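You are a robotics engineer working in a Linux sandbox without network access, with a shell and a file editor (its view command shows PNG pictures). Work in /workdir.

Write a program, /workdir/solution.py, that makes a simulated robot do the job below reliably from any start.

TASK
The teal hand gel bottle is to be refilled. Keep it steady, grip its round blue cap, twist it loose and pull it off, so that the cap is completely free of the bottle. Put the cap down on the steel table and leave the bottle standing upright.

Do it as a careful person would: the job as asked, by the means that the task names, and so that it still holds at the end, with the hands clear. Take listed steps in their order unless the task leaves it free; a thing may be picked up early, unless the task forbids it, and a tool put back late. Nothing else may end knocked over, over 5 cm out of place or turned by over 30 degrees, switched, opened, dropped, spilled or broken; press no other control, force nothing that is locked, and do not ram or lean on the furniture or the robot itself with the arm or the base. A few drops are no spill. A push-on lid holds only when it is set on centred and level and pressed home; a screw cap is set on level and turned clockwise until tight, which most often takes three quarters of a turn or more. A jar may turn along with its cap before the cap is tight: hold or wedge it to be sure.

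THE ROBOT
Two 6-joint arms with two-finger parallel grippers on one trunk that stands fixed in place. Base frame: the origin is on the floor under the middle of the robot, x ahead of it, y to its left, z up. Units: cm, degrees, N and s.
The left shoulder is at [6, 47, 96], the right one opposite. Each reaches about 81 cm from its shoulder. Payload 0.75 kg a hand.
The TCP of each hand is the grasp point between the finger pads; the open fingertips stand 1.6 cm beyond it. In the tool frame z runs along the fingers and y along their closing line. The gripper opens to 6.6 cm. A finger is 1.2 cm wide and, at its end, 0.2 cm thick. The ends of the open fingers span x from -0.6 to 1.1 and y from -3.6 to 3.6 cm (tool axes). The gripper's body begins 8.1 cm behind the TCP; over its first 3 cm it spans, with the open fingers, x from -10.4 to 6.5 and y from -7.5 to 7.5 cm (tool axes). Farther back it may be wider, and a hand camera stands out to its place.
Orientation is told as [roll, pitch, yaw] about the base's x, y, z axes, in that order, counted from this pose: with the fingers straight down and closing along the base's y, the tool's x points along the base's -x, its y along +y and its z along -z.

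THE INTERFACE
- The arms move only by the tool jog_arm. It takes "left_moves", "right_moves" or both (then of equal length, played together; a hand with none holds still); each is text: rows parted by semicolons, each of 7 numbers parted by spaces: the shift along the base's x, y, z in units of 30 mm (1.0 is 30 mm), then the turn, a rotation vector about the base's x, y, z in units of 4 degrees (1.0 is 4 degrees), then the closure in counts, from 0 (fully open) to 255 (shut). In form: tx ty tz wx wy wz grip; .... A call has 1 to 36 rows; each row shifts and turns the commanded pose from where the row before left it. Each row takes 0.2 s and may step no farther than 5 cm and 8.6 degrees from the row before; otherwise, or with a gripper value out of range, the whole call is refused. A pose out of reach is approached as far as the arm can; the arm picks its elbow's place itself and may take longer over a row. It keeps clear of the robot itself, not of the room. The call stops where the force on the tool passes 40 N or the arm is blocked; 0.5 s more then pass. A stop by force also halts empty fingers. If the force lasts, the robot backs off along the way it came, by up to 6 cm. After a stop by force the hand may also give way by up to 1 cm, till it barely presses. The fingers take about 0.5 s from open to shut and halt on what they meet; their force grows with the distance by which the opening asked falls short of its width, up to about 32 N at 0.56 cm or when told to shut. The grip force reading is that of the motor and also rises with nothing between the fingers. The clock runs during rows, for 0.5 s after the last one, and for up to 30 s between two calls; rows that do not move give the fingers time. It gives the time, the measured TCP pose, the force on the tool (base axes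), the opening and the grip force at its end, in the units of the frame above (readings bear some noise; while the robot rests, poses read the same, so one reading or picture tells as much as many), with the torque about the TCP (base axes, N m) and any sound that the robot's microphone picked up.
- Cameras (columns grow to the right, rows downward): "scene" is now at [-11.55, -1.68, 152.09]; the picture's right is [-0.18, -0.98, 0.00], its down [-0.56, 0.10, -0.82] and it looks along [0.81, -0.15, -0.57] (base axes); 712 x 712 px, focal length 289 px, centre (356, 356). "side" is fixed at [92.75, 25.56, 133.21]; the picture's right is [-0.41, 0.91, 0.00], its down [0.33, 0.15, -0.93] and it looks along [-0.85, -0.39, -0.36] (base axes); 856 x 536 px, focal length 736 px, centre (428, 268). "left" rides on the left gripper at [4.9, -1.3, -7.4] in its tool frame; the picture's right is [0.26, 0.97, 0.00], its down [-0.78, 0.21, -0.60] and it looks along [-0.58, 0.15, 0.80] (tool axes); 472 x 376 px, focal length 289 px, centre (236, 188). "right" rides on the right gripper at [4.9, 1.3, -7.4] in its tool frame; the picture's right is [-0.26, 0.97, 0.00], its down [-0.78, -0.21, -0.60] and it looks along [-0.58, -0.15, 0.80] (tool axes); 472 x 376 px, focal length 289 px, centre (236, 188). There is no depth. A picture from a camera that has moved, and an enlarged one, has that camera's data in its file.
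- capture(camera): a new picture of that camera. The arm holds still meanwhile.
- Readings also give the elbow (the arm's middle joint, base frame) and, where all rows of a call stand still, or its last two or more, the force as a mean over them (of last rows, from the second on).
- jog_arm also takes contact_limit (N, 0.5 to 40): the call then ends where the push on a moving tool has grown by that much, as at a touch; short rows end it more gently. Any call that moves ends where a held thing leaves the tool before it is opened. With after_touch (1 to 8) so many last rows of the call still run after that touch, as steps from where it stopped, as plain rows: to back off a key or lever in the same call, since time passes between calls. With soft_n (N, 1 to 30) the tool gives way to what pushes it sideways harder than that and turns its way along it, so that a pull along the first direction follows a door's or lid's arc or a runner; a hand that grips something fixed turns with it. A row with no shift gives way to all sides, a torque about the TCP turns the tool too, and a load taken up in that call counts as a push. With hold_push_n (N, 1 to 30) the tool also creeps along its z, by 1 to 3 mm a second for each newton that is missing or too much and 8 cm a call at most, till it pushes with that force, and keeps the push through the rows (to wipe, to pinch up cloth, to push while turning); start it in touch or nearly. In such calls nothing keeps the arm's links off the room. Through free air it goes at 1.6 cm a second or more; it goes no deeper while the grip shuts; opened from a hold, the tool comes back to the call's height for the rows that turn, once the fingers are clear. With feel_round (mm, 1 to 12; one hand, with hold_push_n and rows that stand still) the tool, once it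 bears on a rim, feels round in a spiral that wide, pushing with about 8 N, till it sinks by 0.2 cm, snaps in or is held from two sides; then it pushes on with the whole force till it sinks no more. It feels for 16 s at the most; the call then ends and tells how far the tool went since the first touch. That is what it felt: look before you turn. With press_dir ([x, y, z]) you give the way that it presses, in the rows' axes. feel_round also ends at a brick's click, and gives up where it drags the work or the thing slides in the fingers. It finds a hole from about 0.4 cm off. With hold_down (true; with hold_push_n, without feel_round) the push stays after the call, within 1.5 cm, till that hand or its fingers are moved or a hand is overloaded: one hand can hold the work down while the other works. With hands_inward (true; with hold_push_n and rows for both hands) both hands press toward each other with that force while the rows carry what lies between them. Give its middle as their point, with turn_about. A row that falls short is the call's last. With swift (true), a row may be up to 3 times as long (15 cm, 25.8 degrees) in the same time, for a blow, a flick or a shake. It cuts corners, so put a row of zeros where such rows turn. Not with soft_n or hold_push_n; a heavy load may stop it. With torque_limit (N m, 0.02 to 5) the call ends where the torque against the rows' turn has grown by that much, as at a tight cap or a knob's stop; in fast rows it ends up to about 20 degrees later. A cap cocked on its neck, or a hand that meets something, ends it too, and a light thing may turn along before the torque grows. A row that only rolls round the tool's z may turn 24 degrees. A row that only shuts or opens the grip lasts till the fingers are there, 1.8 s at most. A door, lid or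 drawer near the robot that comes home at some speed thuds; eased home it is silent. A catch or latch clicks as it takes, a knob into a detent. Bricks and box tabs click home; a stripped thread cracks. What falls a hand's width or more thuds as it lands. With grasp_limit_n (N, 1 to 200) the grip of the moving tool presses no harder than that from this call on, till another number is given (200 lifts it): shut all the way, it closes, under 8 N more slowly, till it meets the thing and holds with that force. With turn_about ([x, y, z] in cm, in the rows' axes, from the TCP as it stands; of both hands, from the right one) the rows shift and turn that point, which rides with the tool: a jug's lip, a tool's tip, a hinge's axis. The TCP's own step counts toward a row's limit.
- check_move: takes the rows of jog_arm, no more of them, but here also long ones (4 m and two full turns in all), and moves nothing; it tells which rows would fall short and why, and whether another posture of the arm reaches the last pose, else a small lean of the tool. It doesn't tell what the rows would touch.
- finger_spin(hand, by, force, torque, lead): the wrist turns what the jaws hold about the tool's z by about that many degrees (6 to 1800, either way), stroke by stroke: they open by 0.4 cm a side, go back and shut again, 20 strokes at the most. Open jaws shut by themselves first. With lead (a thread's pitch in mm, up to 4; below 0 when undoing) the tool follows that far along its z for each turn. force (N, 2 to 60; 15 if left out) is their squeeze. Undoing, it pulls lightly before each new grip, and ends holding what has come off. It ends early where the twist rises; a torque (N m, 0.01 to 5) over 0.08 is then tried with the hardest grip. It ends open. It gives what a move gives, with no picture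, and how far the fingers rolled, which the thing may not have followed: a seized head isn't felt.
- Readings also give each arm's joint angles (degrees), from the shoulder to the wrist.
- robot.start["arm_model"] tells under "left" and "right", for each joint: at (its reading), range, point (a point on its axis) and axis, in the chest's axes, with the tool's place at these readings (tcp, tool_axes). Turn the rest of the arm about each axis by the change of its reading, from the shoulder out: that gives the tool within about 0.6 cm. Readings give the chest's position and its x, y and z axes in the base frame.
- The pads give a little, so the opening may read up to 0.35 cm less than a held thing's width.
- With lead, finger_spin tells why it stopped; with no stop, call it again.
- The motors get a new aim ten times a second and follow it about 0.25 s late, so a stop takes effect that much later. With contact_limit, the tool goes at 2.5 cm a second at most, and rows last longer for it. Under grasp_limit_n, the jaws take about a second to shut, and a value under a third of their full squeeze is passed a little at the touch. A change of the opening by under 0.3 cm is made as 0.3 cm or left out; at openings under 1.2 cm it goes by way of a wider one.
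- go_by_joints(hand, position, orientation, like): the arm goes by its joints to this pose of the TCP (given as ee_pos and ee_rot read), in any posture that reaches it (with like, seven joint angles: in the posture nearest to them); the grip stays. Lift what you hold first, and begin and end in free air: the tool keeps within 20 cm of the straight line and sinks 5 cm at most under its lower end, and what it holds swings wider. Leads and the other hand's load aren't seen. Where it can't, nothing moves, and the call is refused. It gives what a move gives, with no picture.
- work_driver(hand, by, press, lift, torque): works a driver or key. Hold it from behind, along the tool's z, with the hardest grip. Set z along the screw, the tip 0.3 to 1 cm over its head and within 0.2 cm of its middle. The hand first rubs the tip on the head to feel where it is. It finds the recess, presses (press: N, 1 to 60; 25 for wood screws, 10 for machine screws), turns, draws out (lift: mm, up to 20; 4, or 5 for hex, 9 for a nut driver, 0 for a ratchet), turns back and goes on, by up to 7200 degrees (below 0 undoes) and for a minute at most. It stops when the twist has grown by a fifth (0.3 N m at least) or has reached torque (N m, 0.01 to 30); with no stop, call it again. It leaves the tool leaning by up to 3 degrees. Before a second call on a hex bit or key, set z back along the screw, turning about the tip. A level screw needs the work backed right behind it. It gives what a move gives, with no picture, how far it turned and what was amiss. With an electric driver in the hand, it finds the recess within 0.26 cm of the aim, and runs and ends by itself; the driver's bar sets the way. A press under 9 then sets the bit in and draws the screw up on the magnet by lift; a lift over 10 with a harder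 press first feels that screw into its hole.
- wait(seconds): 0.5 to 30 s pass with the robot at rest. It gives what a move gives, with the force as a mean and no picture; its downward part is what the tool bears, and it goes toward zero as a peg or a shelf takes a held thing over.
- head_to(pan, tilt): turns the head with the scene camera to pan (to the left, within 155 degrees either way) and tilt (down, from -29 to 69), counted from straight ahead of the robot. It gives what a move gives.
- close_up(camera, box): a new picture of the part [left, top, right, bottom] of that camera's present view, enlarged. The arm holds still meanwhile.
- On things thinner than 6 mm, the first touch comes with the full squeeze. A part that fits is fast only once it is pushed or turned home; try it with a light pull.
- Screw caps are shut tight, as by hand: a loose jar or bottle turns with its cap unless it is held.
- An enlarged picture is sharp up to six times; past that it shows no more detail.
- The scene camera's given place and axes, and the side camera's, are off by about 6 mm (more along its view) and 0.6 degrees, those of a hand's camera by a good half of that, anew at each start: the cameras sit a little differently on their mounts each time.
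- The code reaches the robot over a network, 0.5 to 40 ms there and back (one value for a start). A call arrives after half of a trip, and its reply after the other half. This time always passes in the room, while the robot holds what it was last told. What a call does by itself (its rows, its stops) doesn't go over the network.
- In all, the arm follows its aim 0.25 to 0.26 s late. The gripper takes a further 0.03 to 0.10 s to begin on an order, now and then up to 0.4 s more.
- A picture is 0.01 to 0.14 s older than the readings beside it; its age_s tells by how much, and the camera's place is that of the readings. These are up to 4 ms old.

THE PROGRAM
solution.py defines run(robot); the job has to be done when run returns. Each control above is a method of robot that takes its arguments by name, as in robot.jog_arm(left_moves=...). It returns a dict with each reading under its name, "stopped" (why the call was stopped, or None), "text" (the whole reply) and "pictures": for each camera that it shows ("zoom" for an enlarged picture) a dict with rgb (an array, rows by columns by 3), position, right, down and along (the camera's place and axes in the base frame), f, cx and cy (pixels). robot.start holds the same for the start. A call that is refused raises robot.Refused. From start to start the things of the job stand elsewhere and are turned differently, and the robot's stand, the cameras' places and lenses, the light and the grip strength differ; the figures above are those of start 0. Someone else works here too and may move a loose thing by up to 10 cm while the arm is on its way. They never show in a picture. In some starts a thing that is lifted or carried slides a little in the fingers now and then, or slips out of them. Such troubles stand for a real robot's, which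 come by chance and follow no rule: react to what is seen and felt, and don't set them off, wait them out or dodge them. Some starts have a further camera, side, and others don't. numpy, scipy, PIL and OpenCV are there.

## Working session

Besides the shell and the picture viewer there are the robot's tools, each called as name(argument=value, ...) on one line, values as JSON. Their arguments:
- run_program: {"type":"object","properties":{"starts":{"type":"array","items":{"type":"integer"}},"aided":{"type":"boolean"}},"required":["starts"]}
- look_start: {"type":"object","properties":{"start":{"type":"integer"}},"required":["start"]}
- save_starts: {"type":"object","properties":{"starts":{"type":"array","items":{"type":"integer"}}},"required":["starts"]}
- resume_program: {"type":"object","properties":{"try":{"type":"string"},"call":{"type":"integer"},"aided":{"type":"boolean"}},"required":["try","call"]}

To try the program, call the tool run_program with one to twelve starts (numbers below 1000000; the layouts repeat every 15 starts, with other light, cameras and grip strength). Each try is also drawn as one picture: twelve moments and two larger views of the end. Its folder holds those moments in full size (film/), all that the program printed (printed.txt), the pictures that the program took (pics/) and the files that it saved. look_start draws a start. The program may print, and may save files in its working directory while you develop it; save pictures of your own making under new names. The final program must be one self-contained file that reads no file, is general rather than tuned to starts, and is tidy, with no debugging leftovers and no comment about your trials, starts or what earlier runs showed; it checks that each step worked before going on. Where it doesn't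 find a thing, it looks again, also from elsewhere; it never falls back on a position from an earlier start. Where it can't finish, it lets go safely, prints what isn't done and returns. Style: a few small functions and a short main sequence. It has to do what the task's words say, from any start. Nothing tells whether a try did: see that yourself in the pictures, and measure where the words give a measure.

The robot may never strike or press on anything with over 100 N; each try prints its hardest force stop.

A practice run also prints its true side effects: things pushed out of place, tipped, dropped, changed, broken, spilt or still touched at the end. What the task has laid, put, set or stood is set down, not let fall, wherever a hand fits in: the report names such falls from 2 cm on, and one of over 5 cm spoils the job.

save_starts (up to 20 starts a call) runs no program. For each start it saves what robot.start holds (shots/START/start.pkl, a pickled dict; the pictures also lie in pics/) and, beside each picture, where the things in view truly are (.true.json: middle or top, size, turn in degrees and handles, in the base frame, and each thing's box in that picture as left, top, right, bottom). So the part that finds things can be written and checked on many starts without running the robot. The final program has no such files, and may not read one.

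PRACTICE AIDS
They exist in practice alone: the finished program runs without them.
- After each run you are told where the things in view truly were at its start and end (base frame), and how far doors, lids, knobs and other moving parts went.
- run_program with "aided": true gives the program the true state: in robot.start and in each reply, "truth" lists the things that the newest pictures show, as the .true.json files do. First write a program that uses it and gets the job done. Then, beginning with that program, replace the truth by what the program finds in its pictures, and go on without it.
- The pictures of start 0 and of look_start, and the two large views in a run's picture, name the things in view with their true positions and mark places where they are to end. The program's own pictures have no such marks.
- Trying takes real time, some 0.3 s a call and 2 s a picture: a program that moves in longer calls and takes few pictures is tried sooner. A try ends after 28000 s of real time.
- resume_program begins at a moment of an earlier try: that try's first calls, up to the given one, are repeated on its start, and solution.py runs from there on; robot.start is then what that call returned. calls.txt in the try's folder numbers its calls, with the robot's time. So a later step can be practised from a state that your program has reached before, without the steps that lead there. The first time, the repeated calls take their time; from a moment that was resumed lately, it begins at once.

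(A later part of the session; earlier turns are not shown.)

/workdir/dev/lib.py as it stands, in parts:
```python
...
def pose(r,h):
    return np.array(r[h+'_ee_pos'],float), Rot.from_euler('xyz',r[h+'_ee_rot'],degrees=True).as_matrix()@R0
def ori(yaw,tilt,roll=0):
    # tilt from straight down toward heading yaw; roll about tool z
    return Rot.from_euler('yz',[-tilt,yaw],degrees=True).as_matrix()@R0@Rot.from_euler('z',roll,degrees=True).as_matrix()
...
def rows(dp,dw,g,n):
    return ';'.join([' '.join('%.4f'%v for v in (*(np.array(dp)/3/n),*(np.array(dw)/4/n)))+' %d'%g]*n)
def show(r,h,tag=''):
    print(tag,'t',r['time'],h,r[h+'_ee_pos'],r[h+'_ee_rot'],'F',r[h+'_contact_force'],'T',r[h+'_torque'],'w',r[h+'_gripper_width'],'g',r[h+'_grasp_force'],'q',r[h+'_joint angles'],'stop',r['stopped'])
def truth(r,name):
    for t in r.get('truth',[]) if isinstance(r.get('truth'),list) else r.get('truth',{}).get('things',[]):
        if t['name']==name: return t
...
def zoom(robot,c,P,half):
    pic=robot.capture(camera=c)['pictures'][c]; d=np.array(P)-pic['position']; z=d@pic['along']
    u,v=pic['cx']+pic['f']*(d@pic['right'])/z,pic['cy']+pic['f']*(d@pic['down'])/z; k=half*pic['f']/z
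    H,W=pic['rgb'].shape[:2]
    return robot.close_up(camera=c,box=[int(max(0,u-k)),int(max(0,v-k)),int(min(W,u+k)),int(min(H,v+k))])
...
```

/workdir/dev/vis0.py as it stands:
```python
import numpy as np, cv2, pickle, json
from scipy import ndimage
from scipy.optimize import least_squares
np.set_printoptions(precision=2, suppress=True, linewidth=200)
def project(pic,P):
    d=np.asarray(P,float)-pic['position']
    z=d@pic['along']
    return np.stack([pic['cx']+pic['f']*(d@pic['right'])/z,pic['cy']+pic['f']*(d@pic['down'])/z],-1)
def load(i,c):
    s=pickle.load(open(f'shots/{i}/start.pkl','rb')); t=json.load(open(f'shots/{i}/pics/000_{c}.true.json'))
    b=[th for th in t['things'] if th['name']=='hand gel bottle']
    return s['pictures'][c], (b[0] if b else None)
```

```bash
cd /workdir/runs/005_start3; sed -e "s/('hand gel bottle', //; s/('lid', //; s/stop None//; s/ q \[.*, \([-0-9.]*\)\] / q6 \1 /" printed.txt | cut -c1-170 | head -64
```

```text
preload t 12.4 right [39.55, 8.86, 98.7] [-5.7, -88.3, 64.6] F [-2.2, -1.6, 11.0] T [-0.34, 0.28, 0.09] w 5.97 g 27.0 q6 -0.5 
at t 17.9 left [40.16, 8.73, 102.28] [0.3, -0.3, -58.1] F [20.7, -22.0, 9.2] T [0.19, 0.29, -0.06] w 6.61 g 0.2 q6 -9.9 
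every row is in reach
every row is in reach
shut t 19.1 left [40.07, 8.71, 102.29] [0.2, -0.2, -58.2] F [-1.3, 1.8, -5.2] T [-0.44, -0.33, -0.02] w 2.84 g 27.6 q6 -9.8 
 t 20.8 left [39.86, 8.7, 102.48] [1.7, -0.3, -16.9] F [-21.7, 23.6, -20.6] T [-0.71, -0.22, -0.07] w 2.84 g 27.9 q6 31.9 
     H [39.44, 8.95, 98.86] [-4.8, -2.7, 9.0] 5.97 [[40.1, 8.9, 95.9], -107.0, 1), [40.0, 8.8, 101.3], -66.0, 1)] 
 t 22.0 left [39.83, 8.65, 102.44] [2.5, -0.6, -4.0] F [10.2, -12.8, 8.7] T [0.33, 0.16, 0.04] w 2.84 g 27.7 q6 45.0 stop stopped in row 4 (left hand): the force on the t
     H [39.42, 8.95, 98.93] [2.7, 2.1, 2.2] 5.89 [[40.0, 9.0, 95.9], -107.0, 2), [39.9, 8.8, 101.3], -53.0, 2)] ops so far: 1, the hardest at 40 N stopped in row 4 (left 
 t 24.2 left [39.75, 8.63, 102.53] [2.8, -1.7, 37.0] F [-0.3, 0.9, -1.2] T [0.2, 0.01, -0.06] w 2.84 g 27.6 q6 86.0 
     H [39.22, 9.12, 99.09] [-3.1, -1.3, 0.0] 5.77 [[39.8, 9.1, 95.9], -107.0, 3), [39.8, 8.8, 101.4], -12.0, 3)] ops so far: 1, the hardest at 40 N
 t 26.0 left [39.84, 8.66, 102.57] [2.1, -2.8, 79.0] F [-18.9, 22.5, -17.3] T [-0.41, -0.68, -0.07] w 2.84 g 28.4 q6 127.7 
     H [39.19, 9.14, 99.15] [0.2, 1.8, 0.1] 5.71 [[39.8, 9.2, 95.9], -107.0, 4), [39.9, 8.8, 101.4], 30.0, 4)] ops so far: 1, the hardest at 40 N
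pull t 27.3 left [39.92, 8.64, 102.92] [2.6, -3.1, 79.1] F [-21.3, 24.3, -22.6] T [-0.48, -0.69, -0.04] w 2.84 g 27.9 q6 127.8 
     H [39.16, 9.15, 99.56] [-1.0, 0.2, 1.5] 5.71 [[39.8, 9.2, 96.3], -107.0, 4), [40.0, 8.8, 101.8], 30.0, 4)]
back t 36.4 left [39.78, 8.53, 101.28] [-0.8, 0.4, -88.4] F [10.6, -12.1, 0.6] T [-0.11, -0.06, 0.03] w 5.05 g 0.1 q6 -39.8 
[[39.9, 9.0, 95.8], -107.0, 0), [39.9, 9.0, 101.3], 29.0, 0)]
shut t 37.3 left [39.81, 8.55, 101.33] [-0.7, 0.4, -88.7] F [4.0, -3.9, 0.1] T [-0.1, -0.3, -0.11] w 2.96 g 27.4 q6 -40.2 
 t 39.2 left [39.86, 8.67, 101.69] [1.1, 0.8, -47.1] F [-16.4, 17.7, -20.7] T [-0.38, -0.36, -0.08] w 2.84 g 28.2 q6 1.6 
     H [39.08, 9.18, 99.66] [-1.2, 2.4, 4.4] 5.1 [[39.7, 9.2, 96.0], -107.0, 1), [39.6, 9.2, 101.5], 74.0, 1)] ops so far: 1, the hardest at 40 N
 t 40.9 left [39.92, 8.92, 102.06] [2.6, -0.3, -4.8] F [-19.7, 24.3, -21.7] T [-0.5, -0.31, -0.08] w 2.81 g 28.5 q6 44.0 
     H [39.09, 9.2, 100.0] [-1.5, 0.5, 5.2] 5.1 [[39.7, 9.3, 96.3], -107.0, 3), [39.5, 9.1, 101.9], 116.0, 3)] ops so far: 1, the hardest at 40 N
 t 42.7 left [40.04, 8.92, 102.19] [3.2, -2.0, 37.1] F [-19.8, 25.6, -22.0] T [-0.47, -0.48, -0.14] w 2.84 g 28.3 q6 85.7 
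     H [39.33, 9.03, 100.13] [-0.3, 0.1, 4.3] 5.1 [[40.0, 9.2, 96.3], -107.0, 6), [39.7, 8.8, 102.0], 158.0, 6)] ops so far: 1, the hardest at 40 N
 t 44.4 left [39.71, 8.65, 103.37] [1.7, -2.2, 79.1] F [2.4, -3.5, 6.8] T [0.36, 0.18, 0.01] w 2.84 g 27.8 q6 127.8 
     H [39.44, 9.0, 100.04] [0.6, -1.2, 3.9] 4.96 [[40.2, 9.1, 96.1], -107.0, 7), [39.6, 8.2, 103.1], -160.0, 6)] ops so far: 1, the hardest at 40 N
pull t 45.7 left [39.66, 8.68, 104.18] [1.7, -2.1, 79.2] F [-19.4, 21.7, -12.1] T [-0.23, -0.26, -0.03] w 2.84 g 28.2 q6 128.0 
     H [39.44, 9.0, 100.04] [-0.1, -0.6, 3.7] 4.93 [[40.2, 9.1, 96.1], -107.0, 7), [39.6, 8.3, 103.9], -160.0, 6)]
 t 47.6 left [39.59, 8.73, 107.16] [1.7, -2.1, 79.3] F [-13.5, 14.1, -8.0] T [-0.2, -0.27, 0.01] w 2.84 g 28.5 q6 127.9 
[[40.2, 9.1, 96.1], -107.0, 7), [39.6, 8.4, 106.9], -160.0, 6)]
```

```bash
cd /workdir; python3 - <<'E'
import sys; sys.path.insert(0,'/workdir/dev')
from vis0 import *
from lib import *
out=[]
for c in ('left','right'):
  for i in range(15):
    s=pickle.load(open(f'shots/{i}/start.pkl','rb')); pic=s['pictures'][c]; p,R=pose(s,c)
    if i<3 or i==9: print(c,i,pic['f'],pic['rgb'].shape,R.T@(pic['position']-p),R.T@pic['along'],R.T@pic['right'])
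    if i in (0,1,2,3,6,9):
        im=cv2.resize((255*(pic['rgb']/255.)**.6).astype(np.uint8),None,fx=2,fy=2,interpolation=cv2.INTER_CUBIC)
        for sy in (-1,1):
            for x in (-.6,1.1):
                u,v=project(pic,p+R@[x,sy*3.3,1.6]); cv2.circle(im,(int(u*2),int(v*2)),4,(255,0,0),-1)
        out.append(cv2.resize(im[100:600],None,fx=.5,fy=.5,interpolation=cv2.INTER_AREA))
m=np.vstack([np.hstack(out[k:k+3]) for k in (0,3,6,9)])
cv2.imwrite('/tmp/a.png',m[...,::-1])
for i in range(15):
    L={}
    for c in ('scene','side','left','right'):
        for th in json.load(open(f'shots/{i}/pics/000_{c}.true.json'))['things']: L[th['name']]=th['centre'][:2]
    print(i,{k:v for k,v in L.items() if k!='lid'})
E
```

```text
left 0 289.4 (376, 472, 3) [ 4.87 -1.3  -7.31] [-0.58  0.15  0.8 ] [0.26 0.97 0.  ]
left 1 289.4 (376, 472, 3) [ 4.86 -1.31 -7.32] [-0.58  0.15  0.8 ] [0.26 0.97 0.  ]
left 2 289.4 (376, 472, 3) [ 4.85 -1.32 -7.32] [-0.58  0.15  0.8 ] [ 0.26  0.97 -0.  ]
left 9 289.4 (376, 472, 3) [ 4.91 -1.28 -7.38] [-0.58  0.15  0.8 ] [ 0.26  0.97 -0.  ]
right 0 289.4 (376, 472, 3) [ 4.89  1.39 -7.39] [-0.58 -0.15  0.8 ] [-0.26  0.97  0.  ]
right 1 289.4 (376, 472, 3) [ 4.8   1.37 -7.4 ] [-0.58 -0.15  0.8 ] [-0.25  0.97 -0.  ]
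right 2 289.4 (376, 472, 3) [ 4.9   1.37 -7.37] [-0.58 -0.15  0.8 ] [-0.26  0.97 -0.  ]
right 9 289.4 (376, 472, 3) [ 4.82  1.21 -7.38] [-0.58 -0.15  0.8 ] [-0.26  0.97 -0.  ]
0 {'hand gel bottle': [50.4, -4.3], 'water bottle cap': [43.8, 45.5]}
1 {'hand gel bottle': [48.5, -0.7], 'water bottle cap': [47.4, 42.0]}
2 {'hand gel bottle': [41.2, 5.5], 'water bottle cap': [47.4, 42.0], 'purple mug': [62.4, -25.4]}
3 {'hand gel bottle': [39.8, 9.0], 'water bottle cap': [47.4, 42.0]}
4 {'hand gel bottle': [32.3, 3.3], 'purple mug': [54.8, -17.8], 'water bottle cap': [43.8, 45.5]}
5 {'hand gel bottle': [52.0, 2.2], 'water bottle cap': [54.4, 42.0]}
6 {'hand gel bottle': [40.8, 10.8], 'water bottle cap': [47.4, 42.0], 'purple mug': [58.6, -21.7]}
7 {'hand gel bottle': [46.1, 11.5], 'water bottle cap': [47.4, 42.0]}
8 {'hand gel bottle': [51.5, 0.9], 'water bottle cap': [50.9, 38.5]}
9 {'hand gel bottle': [47.0, 4.4]}
10 {'hand gel bottle': [48.3, -17.9], 'purple mug': [31.2, -62.9]}
11 {'hand gel bottle': [51.0, 1.8], 'water bottle cap': [47.4, 42.0]}
12 {'hand gel bottle': [55.2, -12.6]}
13 {'hand gel bottle': [48.4, -16.9], 'water bottle cap': [43.8, 45.6], 'purple mug': [65.1, -35.4], 'water bottle': [72.4, 58.9]}
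14 {'hand gel bottle': [52.4, 1.2], 'water bottle cap': [47.4, 42.0], 'purple mug': [64.2, -27.2]}
```

View /tmp/a.png

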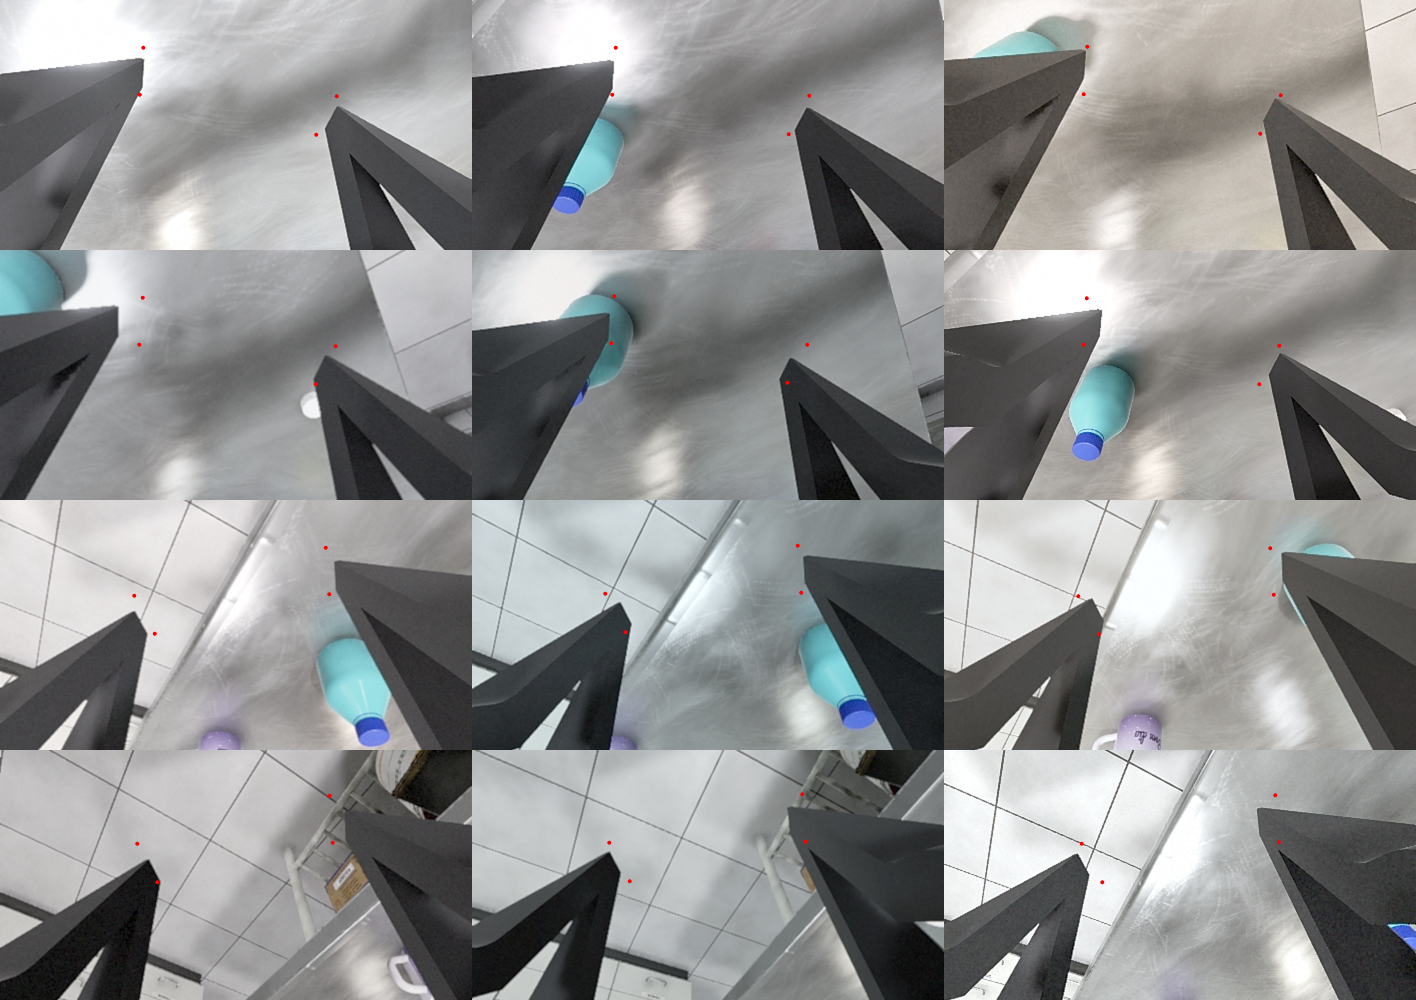

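```bash
cd /workdir; cat >> dev/vis0.py <<'E'
def loadpic(path):
    p=json.load(open(path[:-4]+'.json')); p={k:(np.array(v) if isinstance(v,list) else v) for k,v in p.items()}
    p['rgb']=cv2.imread(path)[...,::-1].copy(); return p
E
python3 - <<'E'
import sys; sys.path.insert(0,'/workdir/dev')
from vis0 import *
from lib import *
np.set_printoptions(precision=3)
# finger model: per finger three edges
def edges(m,n=14):
    xa,xb,ya,yb,za,sxa,sya,sxb=m
    P=[];Q=[]
    for s in(-1,1):
        A=np.array([xa,s*ya,za]);B=np.array([xb,s*yb,1.6])
        A2=A+2.5*np.array([sxa,s*sya,-1]);B2=B+2.5*np.array([-sxb,0,-1])
        for a,b,k in((A2,A,n),(A,B,6),(B,B2,n)):
            t=(np.arange(k)+.7)/(k+.4); P.append(a+t[:,None]*(b-a)); Q.append(np.tile((b-a)*s,(k,1)))
    return np.concatenate(P),np.concatenate(Q)
def tool_pic(s,c):
    pic=dict(s['pictures'][c]); p,R=pose(s,c)
    pic['position']=R.T@(pic['position']-p)
    for k in('right','down','along'): pic[k]=R.T@pic[k]
    return pic
pics=[]
for i in range(15):
    s=pickle.load(open(f'shots/{i}/start.pkl','rb'))
    for c in('left','right'):
        p=tool_pic(s,c); p['L']=cv2.GaussianBlur(np.log(p['rgb'].max(2)+20.),(0,0),1.0); pics.append(p)
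def samp(L,uv): return ndimage.map_coordinates(L,[uv[...,1],uv[...,0]],order=1,mode='nearest')
def normals(pic,P,Q):
    d=project(pic,P+.01*Q)-project(pic,P); n=np.stack([-d[:,1],d[:,0]],1); return n/np.linalg.norm(n,axis=1)[:,None]
m=np.array([.55,-.5,3.45,3.3,1.6,.2,.3,.2])
P,Q=edges(m); print(normals(pics[0],P,Q)[[0,15,25,35,50,60]],project(pics[0],P)[[0,15,25,35,50,60]])
def coarse(pic,m):
    P,Q=edges(m); n=normals(pic,P,Q); g=np.arange(-1,1.01,.1); G=np.stack(np.meshgrid(g,g,g),-1).reshape(-1,1,3)
    uv=project(pic,P+G); sc=np.tanh(2*(samp(pic['L'],uv+3*n)-samp(pic['L'],uv-3*n))).mean(1); return G[sc.argmax(),0],sc.max()
for outer in range(3):
    D=np.array([coarse(p,m)[0] for p in pics])
    for w in (8,5,3):
        obs=[]
        for p,d in zip(pics,D):
            P,Q=edges(m); n=normals(p,P,Q); uv=project(p,P+d); t=np.arange(-w,w+.1,.25)
            U=uv[:,None]+t[:,None]*n[:,None]; g=samp(p['L'],U+n[:,None])-samp(p['L'],U-n[:,None])
            obs.append((U[np.arange(len(U)),g.argmax(1)],n,g.max(1)>.15))
        def res(x):
            P,Q=edges(x[:8]); D=x[8:].reshape(-1,3)
            return np.concatenate([((project(p,P+d)-e)*n).sum(1)*k for p,d,(e,n,k) in zip(pics,D,obs)]+[D.ravel()*.5,(x[[3,4]]-[3.3,1.6])*[30,30]])
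        f=least_squares(res,np.r_[m,D.ravel()],loss='soft_l1',f_scale=.5,max_nfev=15); m=f.x[:8]; D=f.x[8:].reshape(-1,3)
    print(m,np.median(abs(f.fun)),D[::2].mean(0),D[1::2].mean(0),D.std(0))
print([round(coarse(p,m)[1],2) for p in pics])
print(np.abs(np.array([coarse(p,m)[0] for p in pics])-D).max(1))
E
```

```text
[[-0.224 -0.975]
 [ 0.996 -0.089]
 [ 0.917  0.399]
 [ 0.552 -0.834]
 [-0.808 -0.589]
 [-0.982  0.188]] [[ 81.687 125.763]
 [138.1   121.138]
 [131.343 162.213]
 [381.589 192.037]
 [326.597 169.917]
 [322.161 206.955]]
[ 0.992 -0.129  3.189  3.285  1.408  0.155  0.594  0.182] 0.4132557062795739 [ 0.009 -0.09  -0.148] [-0.002  0.045 -0.132] [0.295 0.254 0.414]
[ 1.003 -0.113  3.178  3.274  1.412  0.158  0.585  0.183] 0.4660178884274575 [ 0.008 -0.094 -0.179] [-0.002  0.049 -0.163] [0.295 0.254 0.413]
[ 1.003 -0.114  3.178  3.275  1.41   0.157  0.588  0.182] 0.46791775409363084 [ 0.009 -0.094 -0.179] [-0.002  0.049 -0.163] [0.294 0.254 0.413]
[np.float64(0.95), np.float64(0.94), np.float64(0.98), np.float64(0.95), np.float64(0.9), np.float64(0.96), np.float64(0.95), np.float64(0.77), np.float64(0.95), np.float64(0.97), np.float64(0.98), np.float64(0.96), np.float64(0.94), np.float64(0.86), np.float64(0.91), np.float64(0.82), np.float64(0.97), np.float64(0.95), np.float64(0.95), np.float64(0.96), np.float64(0.86), np.float64(0.95), np.float64(0.95), np.float64(0.95), np.float64(0.93), np.float64(0.96), np.float64(0.97), np.float64(0.94), np.float64(0.94), np.float64(0.96)]
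[0.043 0.073 0.014 0.041 0.041 0.033 0.072 0.08  0.06  0.083 0.046 0.076 0.047 0.038 0.046 0.096 0.054 0.093 0.085 0.013 0.252 0.083 0.033 0.069 0.109 0.064 0.019 0.044 0.044 0.076]
```

save_starts(starts=[15,16,17,18,19,20,21,22,23,24,25,26,27,28,29,30,31,32,33,34])

```text
shots/15: start.pkl, pics/000_scene.true.json, pics/000_right.true.json, pics/000_left.true.json, pics/000_side.true.json
shots/16: start.pkl, pics/000_scene.true.json, pics/000_right.true.json, pics/000_left.true.json, pics/000_side.true.json
shots/17: start.pkl, pics/000_scene.true.json, pics/000_right.true.json, pics/000_left.true.json, pics/000_side.true.json
shots/18: start.pkl, pics/000_scene.true.json, pics/000_right.true.json, pics/000_left.true.json, pics/000_side.true.json
shots/19: start.pkl, pics/000_scene.true.json, pics/000_right.true.json, pics/000_left.true.json, pics/000_side.true.json
shots/20: start.pkl, pics/000_scene.true.json, pics/000_right.true.json, pics/000_left.true.json, pics/000_side.true.json
shots/21: start.pkl, pics/000_scene.true.json, pics/000_right.true.json, pics/000_left.true.json, pics/000_side.true.json
shots/22: start.pkl, pics/000_scene.true.json, pics/000_right.true.json, pics/000_left.true.json, pics/000_side.true.json
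shots/23: start.pkl, pics/000_scene.true.json, pics/000_right.true.json, pics/000_left.true.json, pics/000_side.true.json
shots/24: start.pkl, pics/000_scene.true.json, pics/000_right.true.json, pics/000_left.true.json, pics/000_side.true.json
shots/25: start.pkl, pics/000_scene.true.json, pics/000_right.true.json, pics/000_left.true.json, pics/000_side.true.json
shots/26: start.pkl, pics/000_scene.true.json, pics/000_right.true.json, pics/000_left.true.json, pics/000_side.true.json
shots/27: start.pkl, pics/000_scene.true.json, pics/000_right.true.json, pics/000_left.true.json, pics/000_side.true.json
shots/28: start.pkl, pics/000_scene.true.json, pics/000_right.true.json, pics/000_left.true.json, pics/000_side.true.json
shots/29: start.pkl, pics/000_scene.true.json, pics/000_right.true.json, pics/000_left.true.json, pics/000_side.true.json
shots/30: start.pkl, pics/000_scene.true.json, pics/000_right.true.json, pics/000_left.true.json, pics/000_side.true.json
shots/31: start.pkl, pics/000_scene.true.json, pics/000_right.true.json, pics/000_left.true.json, pics/000_side.true.json
shots/32: start.pkl, pics/000_scene.true.json, pics/000_right.true.json, pics/000_left.true.json, pics/000_side.true.json
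shots/33: start.pkl, pics/000_scene.true.json, pics/000_right.true.json, pics/000_left.true.json, pics/000_side.true.json
shots/34: start.pkl, pics/000_scene.true.json, pics/000_right.true.json, pics/000_left.true.json, pics/000_side.true.json
```

```bash
cd /workdir; cat > dev/fingerfit.py <<'E'
import sys; sys.path.insert(0,'/workdir/dev')
from vis0 import *
from lib import *
from scipy.sparse import lil_matrix
np.set_printoptions(precision=3)
def edges(m,n=14):
    xa,xb,ya,yb,za,sxa,sya,sxb,zb=m
    P=[];Q=[]
    for s in(-1,1):
        A=np.array([xa,s*ya,za]);B=np.array([xb,s*yb,zb])
        A2=A+2.5*np.array([sxa,s*sya,-1]);B2=B+2.5*np.array([-sxb,0,-1])
        for a,b,k in((A2,A,n),(A,B,6),(B,B2,n)):
            t=(np.arange(k)+.7)/(k+.4); P.append(a+t[:,None]*(b-a)); Q.append(np.tile((b-a)*s,(k,1)))
    return np.concatenate(P),np.concatenate(Q)
def tool_pic(s,c):
    pic=dict(s['pictures'][c]); p,R=pose(s,c)
    pic['position']=R.T@(pic['position']-p)
    for k in('right','down','along'): pic[k]=R.T@pic[k]
    return pic
pics=[]
for i in range(35):
    s=pickle.load(open(f'shots/{i}/start.pkl','rb'))
    if i>=15: print(i,list(s['pictures']),[t['centre'] for t in json.load(open(f'shots/{i}/pics/000_scene.true.json'))['things']][0],s['left_ee_pos'],s['pictures']['left']['f'])
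    for c in('left','right'):
        p=tool_pic(s,c); p['L']=cv2.GaussianBlur(np.log(p['rgb'].max(2)+20.),(0,0),1.0); pics.append(p)
for k in (0,1): print([np.mean([p[a] for p in pics[k::2]],0) for a in('position','right','down','along')],np.std([p['position'] for p in pics[k::2]],0))
def samp(L,uv): return ndimage.map_coordinates(L,[uv[...,1],uv[...,0]],order=1,mode='nearest')
def normals(pic,P,Q):
    d=project(pic,P+.01*Q)-project(pic,P); n=np.stack([-d[:,1],d[:,0]],1); return n/np.linalg.norm(n,axis=1)[:,None]
m=np.array([1.,-.11,3.2,3.28,1.41,.157,.588,.182,1.6])
def coarse(pic,m):
    P,Q=edges(m); n=normals(pic,P,Q); g=np.arange(-1,1.01,.1); G=np.stack(np.meshgrid(g,g,g),-1).reshape(-1,1,3)
    uv=project(pic,P+G); sc=np.tanh(2*(samp(pic['L'],uv+3*n)-samp(pic['L'],uv-3*n))).mean(1); return G[sc.argmax(),0],sc.max()
D=np.array([coarse(p,m)[0] for p in pics])
for w in (8,5,3,3):
    obs=[]
    for p,d in zip(pics,D):
        P,Q=edges(m); n=normals(p,P,Q); uv=project(p,P+d); t=np.arange(-w,w+.1,.25)
        U=uv[:,None]+t[:,None]*n[:,None]; g=samp(p['L'],U+n[:,None])-samp(p['L'],U-n[:,None])
        obs.append((U[np.arange(len(U)),g.argmax(1)],n,g.max(1)>.15))
    def res(x):
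        P,Q=edges(x[:9]); D=x[9:].reshape(-1,3)
        return np.concatenate([((project(p,P+d)-e)*n).sum(1)*k for p,d,(e,n,k) in zip(pics,D,obs)]+[D.ravel()*.2,D.mean(0)*300])
    f=least_squares(res,np.r_[m,D.ravel()],loss='soft_l1',f_scale=.5,max_nfev=12); m=f.x[:9]; D=f.x[9:].reshape(-1,3)
    print(m,np.median(abs(f.fun)),D[::2].mean(0),D[1::2].mean(0),D.std(0))
E
python3 dev/fingerfit.py
```

```text
15 ['scene', 'right', 'left', 'side'] [50.4, -4.3, 95.8] [27.31, 9.91, 112.19] 289.4
16 ['scene', 'right', 'left', 'side'] [48.5, -0.7, 95.8] [25.92, 13.1, 115.63] 289.4
17 ['scene', 'right', 'left', 'side'] [41.2, 5.4, 95.8] [30.41, 18.28, 112.29] 289.4
18 ['scene', 'right', 'left', 'side'] [39.8, 9.0, 95.8] [34.02, 28.7, 112.34] 289.4
19 ['scene', 'right', 'left', 'side'] [32.3, 3.3, 95.8] [25.76, 13.44, 112.2] 289.4
20 ['scene', 'right', 'left', 'side'] [52.0, 2.2, 95.8] [25.87, 13.21, 112.19] 289.4
21 ['scene', 'right', 'left', 'side'] [40.8, 10.8, 95.8] [29.91, 19.06, 112.29] 289.4
22 ['scene', 'right', 'left', 'side'] [46.1, 11.5, 95.8] [28.19, 21.48, 112.37] 289.4
23 ['scene', 'right', 'left', 'side'] [51.5, 0.9, 95.8] [27.35, 9.75, 112.24] 289.4
24 ['scene', 'right', 'left', 'side'] [47.0, 4.4, 95.8] [30.34, 18.35, 112.24] 289.4
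25 ['scene', 'right', 'left', 'side'] [48.3, -17.9, 95.8] [39.68, 46.95, 111.9] 289.4
26 ['scene', 'right', 'left', 'side'] [51.0, 1.8, 95.8] [31.31, 16.54, 112.22] 289.4
27 ['scene', 'right', 'left', 'side'] [55.2, -12.6, 95.8] [28.16, 7.0, 112.11] 289.4
28 ['scene', 'right', 'left', 'side'] [48.4, -16.9, 95.8] [39.65, 47.06, 111.85] 289.4
29 ['scene', 'right', 'left', 'side'] [52.4, 1.2, 95.8] [25.97, 13.02, 112.21] 289.4
30 ['scene', 'right', 'left', 'side'] [50.4, -4.3, 95.8] [28.32, 6.45, 112.17] 289.4
31 ['scene', 'right', 'left', 'side'] [48.5, -0.7, 95.8] [27.88, 8.25, 112.17] 289.4
32 ['scene', 'right', 'left', 'side'] [41.2, 5.4, 95.8] [29.73, 19.35, 112.27] 289.4
33 ['scene', 'right', 'left', 'side'] [39.8, 9.0, 95.8] [28.29, 21.4, 114.99] 289.4
34 ['scene', 'right', 'left', 'side'] [32.3, 3.3, 95.8] [26.01, 12.96, 112.26] 289.4
[array([ 4.858, -1.285, -7.337]), array([0.256, 0.967, 0.   ]), array([-0.776,  0.206, -0.597]), array([-0.577,  0.153,  0.802])] [0.02  0.024 0.021]
[array([ 4.851,  1.287, -7.391]), array([-0.256,  0.967,  0.   ]), array([-0.776, -0.205, -0.597]), array([-0.577, -0.153,  0.802])] [0.047 0.059 0.036]
[1.111 0.004 3.101 3.203 0.996 0.142 0.634 0.181 1.224] 0.4086070895681574 [-0.004 -0.141  0.034] [0.004 0.065 0.054] [0.268 0.245 0.351]
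[ 1.746  0.83   2.575  2.657 -0.384  0.149  0.604  0.18  -0.206] 0.4148518936635224 [-0.002 -0.335 -0.005] [0.002 0.273 0.005] [0.219 0.355 0.289]
[ 2.411  1.705  2.025  2.079 -1.874  0.171  0.53   0.178 -1.767] 0.39291074706116996 [-0.001 -0.539  0.002] [ 0.001  0.492 -0.003] [0.169 0.536 0.225]
[ 2.671  2.032  1.806  1.863 -2.458  0.184  0.492  0.18  -2.367] 0.45141153436155035 [ 0.    -0.62   0.004] [ 0.001  0.579 -0.01 ] [0.153 0.614 0.204]
```

```bash
cd /workdir; sed -i 's/\[D.ravel()\*.2,D.mean(0)\*300\]/[D.mean(0)*300,(x[[3]]-3.305)*1000,(x[[4]]-x[[8]])*300]/; /if i>=15/d' dev/fingerfit.py; python3 dev/fingerfit.py | tail -4
```

```text
[ 0.95  -0.165  3.23   3.312  1.444  0.151  0.603  0.181  1.58 ] 0.4362154789035805 [-0.004 -0.101 -0.052] [ 0.004  0.022 -0.028] [0.279 0.238 0.363]
[ 0.96  -0.151  3.222  3.303  1.418  0.153  0.599  0.181  1.549] 0.4688716377377229 [-0.004 -0.104 -0.048] [ 0.004  0.025 -0.024] [0.278 0.239 0.363]
[ 0.956 -0.155  3.224  3.305  1.379  0.154  0.594  0.181  1.505] 0.4842169495847274 [-0.004 -0.103 -0.   ] [0.004 0.024 0.024] [0.279 0.239 0.364]
[ 0.957 -0.155  3.224  3.305  1.389  0.153  0.598  0.181  1.518] 0.4852572709196537 [-0.004 -0.103 -0.012] [0.004 0.024 0.012] [0.278 0.239 0.363]
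```

```bash
cd /workdir; cat > dev/vis1.py <<'E'
from vis0 import *
from scipy.spatial.transform import Rotation as Rot
def colour_masks(rgb):
    r,g,b=cv2.GaussianBlur(rgb.astype(np.float32),(0,0),0.8).transpose(2,0,1)
    teal=np.minimum(g,b)-r>0.27*np.maximum(g,b)+3
    blue=(b-np.maximum(r,g)>0.22*b+6)&(g-r<0.4*(b-r))&(r-g<0.15*(b-g))
    return teal&~blue,blue
def outline(rgb,mask):
    im=cv2.GaussianBlur(rgb.astype(np.float32),(0,0),1.0)
    c=max(cv2.findContours(mask.astype(np.uint8),cv2.RETR_EXTERNAL,cv2.CHAIN_APPROX_NONE)[0],key=len)[:,0].astype(np.float32)
    t=np.roll(c,-4,0)-np.roll(c,4,0); n=np.stack([-t[:,1],t[:,0]],1)/(np.linalg.norm(t,axis=1)[:,None]+1e-6)
    k=max(1,len(c)//150); c,n=c[::k],n[::k]
    s=np.arange(-5,7.1,.5,dtype=np.float32)
    U=(c[:,None]+s[:,None]*n[:,None]).astype(np.float32)
    v=cv2.remap(im,U,None,cv2.INTER_LINEAR,borderMode=cv2.BORDER_REPLICATE)
    step=np.linalg.norm(v[:,4:]-v[:,:-4],axis=2); j=step.argmax(1); i=np.arange(len(c))
    p=U[i,j+2]; h,w=mask.shape
    ok=(step[i,j]>0.12*v[:,2].max(1)+6)&(v[:,-1].max(1)>55)&(c.min(1)>3)&(c[:,0]<w-4)&(c[:,1]<h-4)
    return p[ok]+.5
def rings(profile,foot,tilt,n=40):
    a=np.linspace(0,2*np.pi,n,endpoint=False); r,z=np.array(profile).T[:,:,None]
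    P=np.stack([r*np.cos(a),r*np.sin(a),z+0*a],-1).reshape(-1,3)
    return foot+Rot.from_rotvec([tilt[0],tilt[1],0],degrees=True).apply(P)
def hull(pic,P): return cv2.convexHull(project(pic,P).astype(np.float32))
def dist(h,pts): return np.array([-cv2.pointPolygonTest(h,(float(u),float(v)),True) for u,v in pts])
def biggest(m):
    l,n=ndimage.label(ndimage.binary_opening(m,iterations=1)); return l==1+np.argmax(np.bincount(l.ravel())[1:])
E
python3 - <<'E'
import sys; sys.path.insert(0,'/workdir/dev')
from vis1 import *
np.set_printoptions(precision=3)
fs=['003_start3/pics/002_zoom','003_start3/pics/007_zoom','003_start3/pics/009_right','003_start3/pics/033_left','003_start3/pics/037_left','004_start3/pics/030_left']
data=[]
for f in fs:
    pic=loadpic('runs/'+f+'.png'); t,b=colour_masks(pic['rgb'])
    data.append((pic,outline(pic['rgb'],biggest(t)),outline(pic['rgb'],biggest(b))))
def prof(p): return [(p[0],0),(3.55,p[1]),(3.55,p[2]),(p[3],p[4]),(p[5],p[6]),(1.35,p[7])],[(p[8],p[9]),(p[8],11.8),(p[8]-.1,11.9)]
def res(x,keep=None):
    B,C=prof(x); o=[]
    for k,(pic,a,b) in enumerate(data):
        q=x[10+5*k:15+5*k]; o+=[dist(hull(pic,rings(B,q[:3],q[3:],80)),a),dist(hull(pic,rings(C,q[:3],q[3:],80)),b)]
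    o.append((x[13:15])*30)
    return np.concatenate(o)
x=np.r_[3.3,.4,5.9,3.45,6.4,3.2,6.9,9.8,1.5,10.3,np.tile([39.9,8.9,90,0,0],len(data))]
for fsca in (8,3,1,.7):
    f=least_squares(res,x,loss='cauchy',f_scale=fsca,jac=lambda p:np.stack([(res(p+e*.01)-res(p-e*.01))/.02 for e in np.eye(len(p))],1),max_nfev=15); x=f.x
print(x[:10]); print(x[10:].reshape(-1,5)); print(np.median(abs(f.fun)))
B,C=prof(x); out=[]
for k,(pic,a,b) in enumerate(data):
    im=pic['rgb'].copy(); q=x[10+5*k:15+5*k]
    for P in(B,C): cv2.polylines(im,[((hull(pic,rings(P,q[:3],q[3:],80))-.5)*16).astype(np.int32)],True,(255,255,0),1,shift=4)
    for u,v in np.r_[a,b]: cv2.circle(im,(int(u),int(v)),1,(255,0,0),-1)
    if k==0: im=im[60:436,200:672]
    out.append(im)
cv2.imwrite('/tmp/a.png',np.vstack([np.hstack(out[:3]),np.hstack(out[3:])])[...,::-1])
E
```

```text
[ 3.42   3.46   5.495  0.    10.85   3.414  6.53  10.082  1.49  10.429]
[[40.198  9.55  90.286  1.122  2.784]
 [38.716  9.079 91.672  2.655  0.992]
 [38.317  8.984 91.743 -1.472  6.173]
 [40.64   8.389 90.497 -0.087 -0.782]
 [40.59   8.398 90.603  0.204 -0.972]
 [39.582  8.47  90.62   0.104  0.212]]
0.6254400520370618
```

View /tmp/a.png

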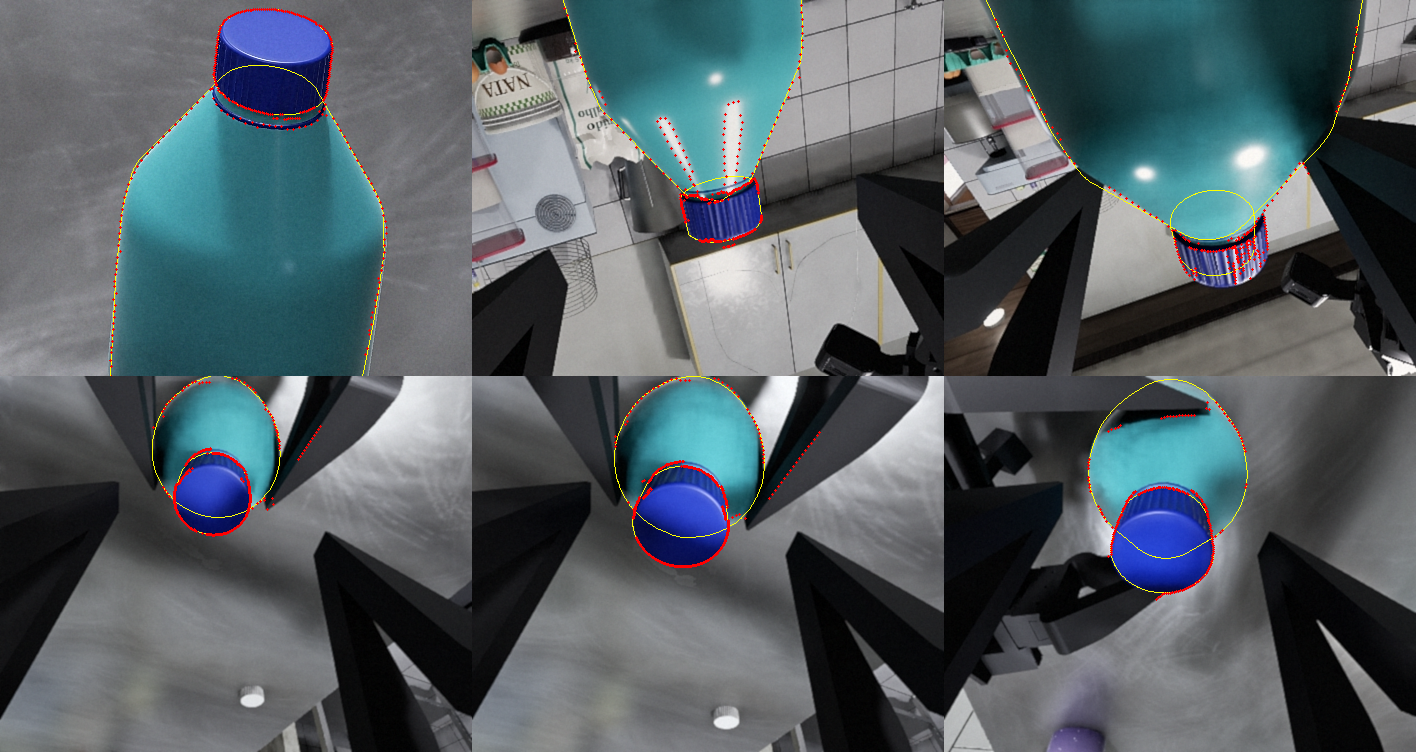

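```bash
cd /workdir; cat > dev/e5.py <<'E'
def run(robot):
    r=robot.start; mv={}
    for h,s in(('left',1),('right',-1)):
        p,R=pose(r,h); mv[h+'_moves']=rows(np.array([27,s*47,116])-p,Rot.from_matrix(ori(0,0)@R.T).as_rotvec(degrees=True),0,12)
    r=robot.jog_arm(**mv); show(r,'left'); show(r,'right')
    robot.head_to(pan=0,tilt=46)
    robot.capture(camera='scene')
    robot.capture(camera='left');robot.capture(camera='right')
    b=truth(robot.start,'hand gel bottle')['centre']
    zoom(robot,'scene',b,13)
E
cat dev/lib.py dev/e5.py > solution.py
```

```text
(no output)
```

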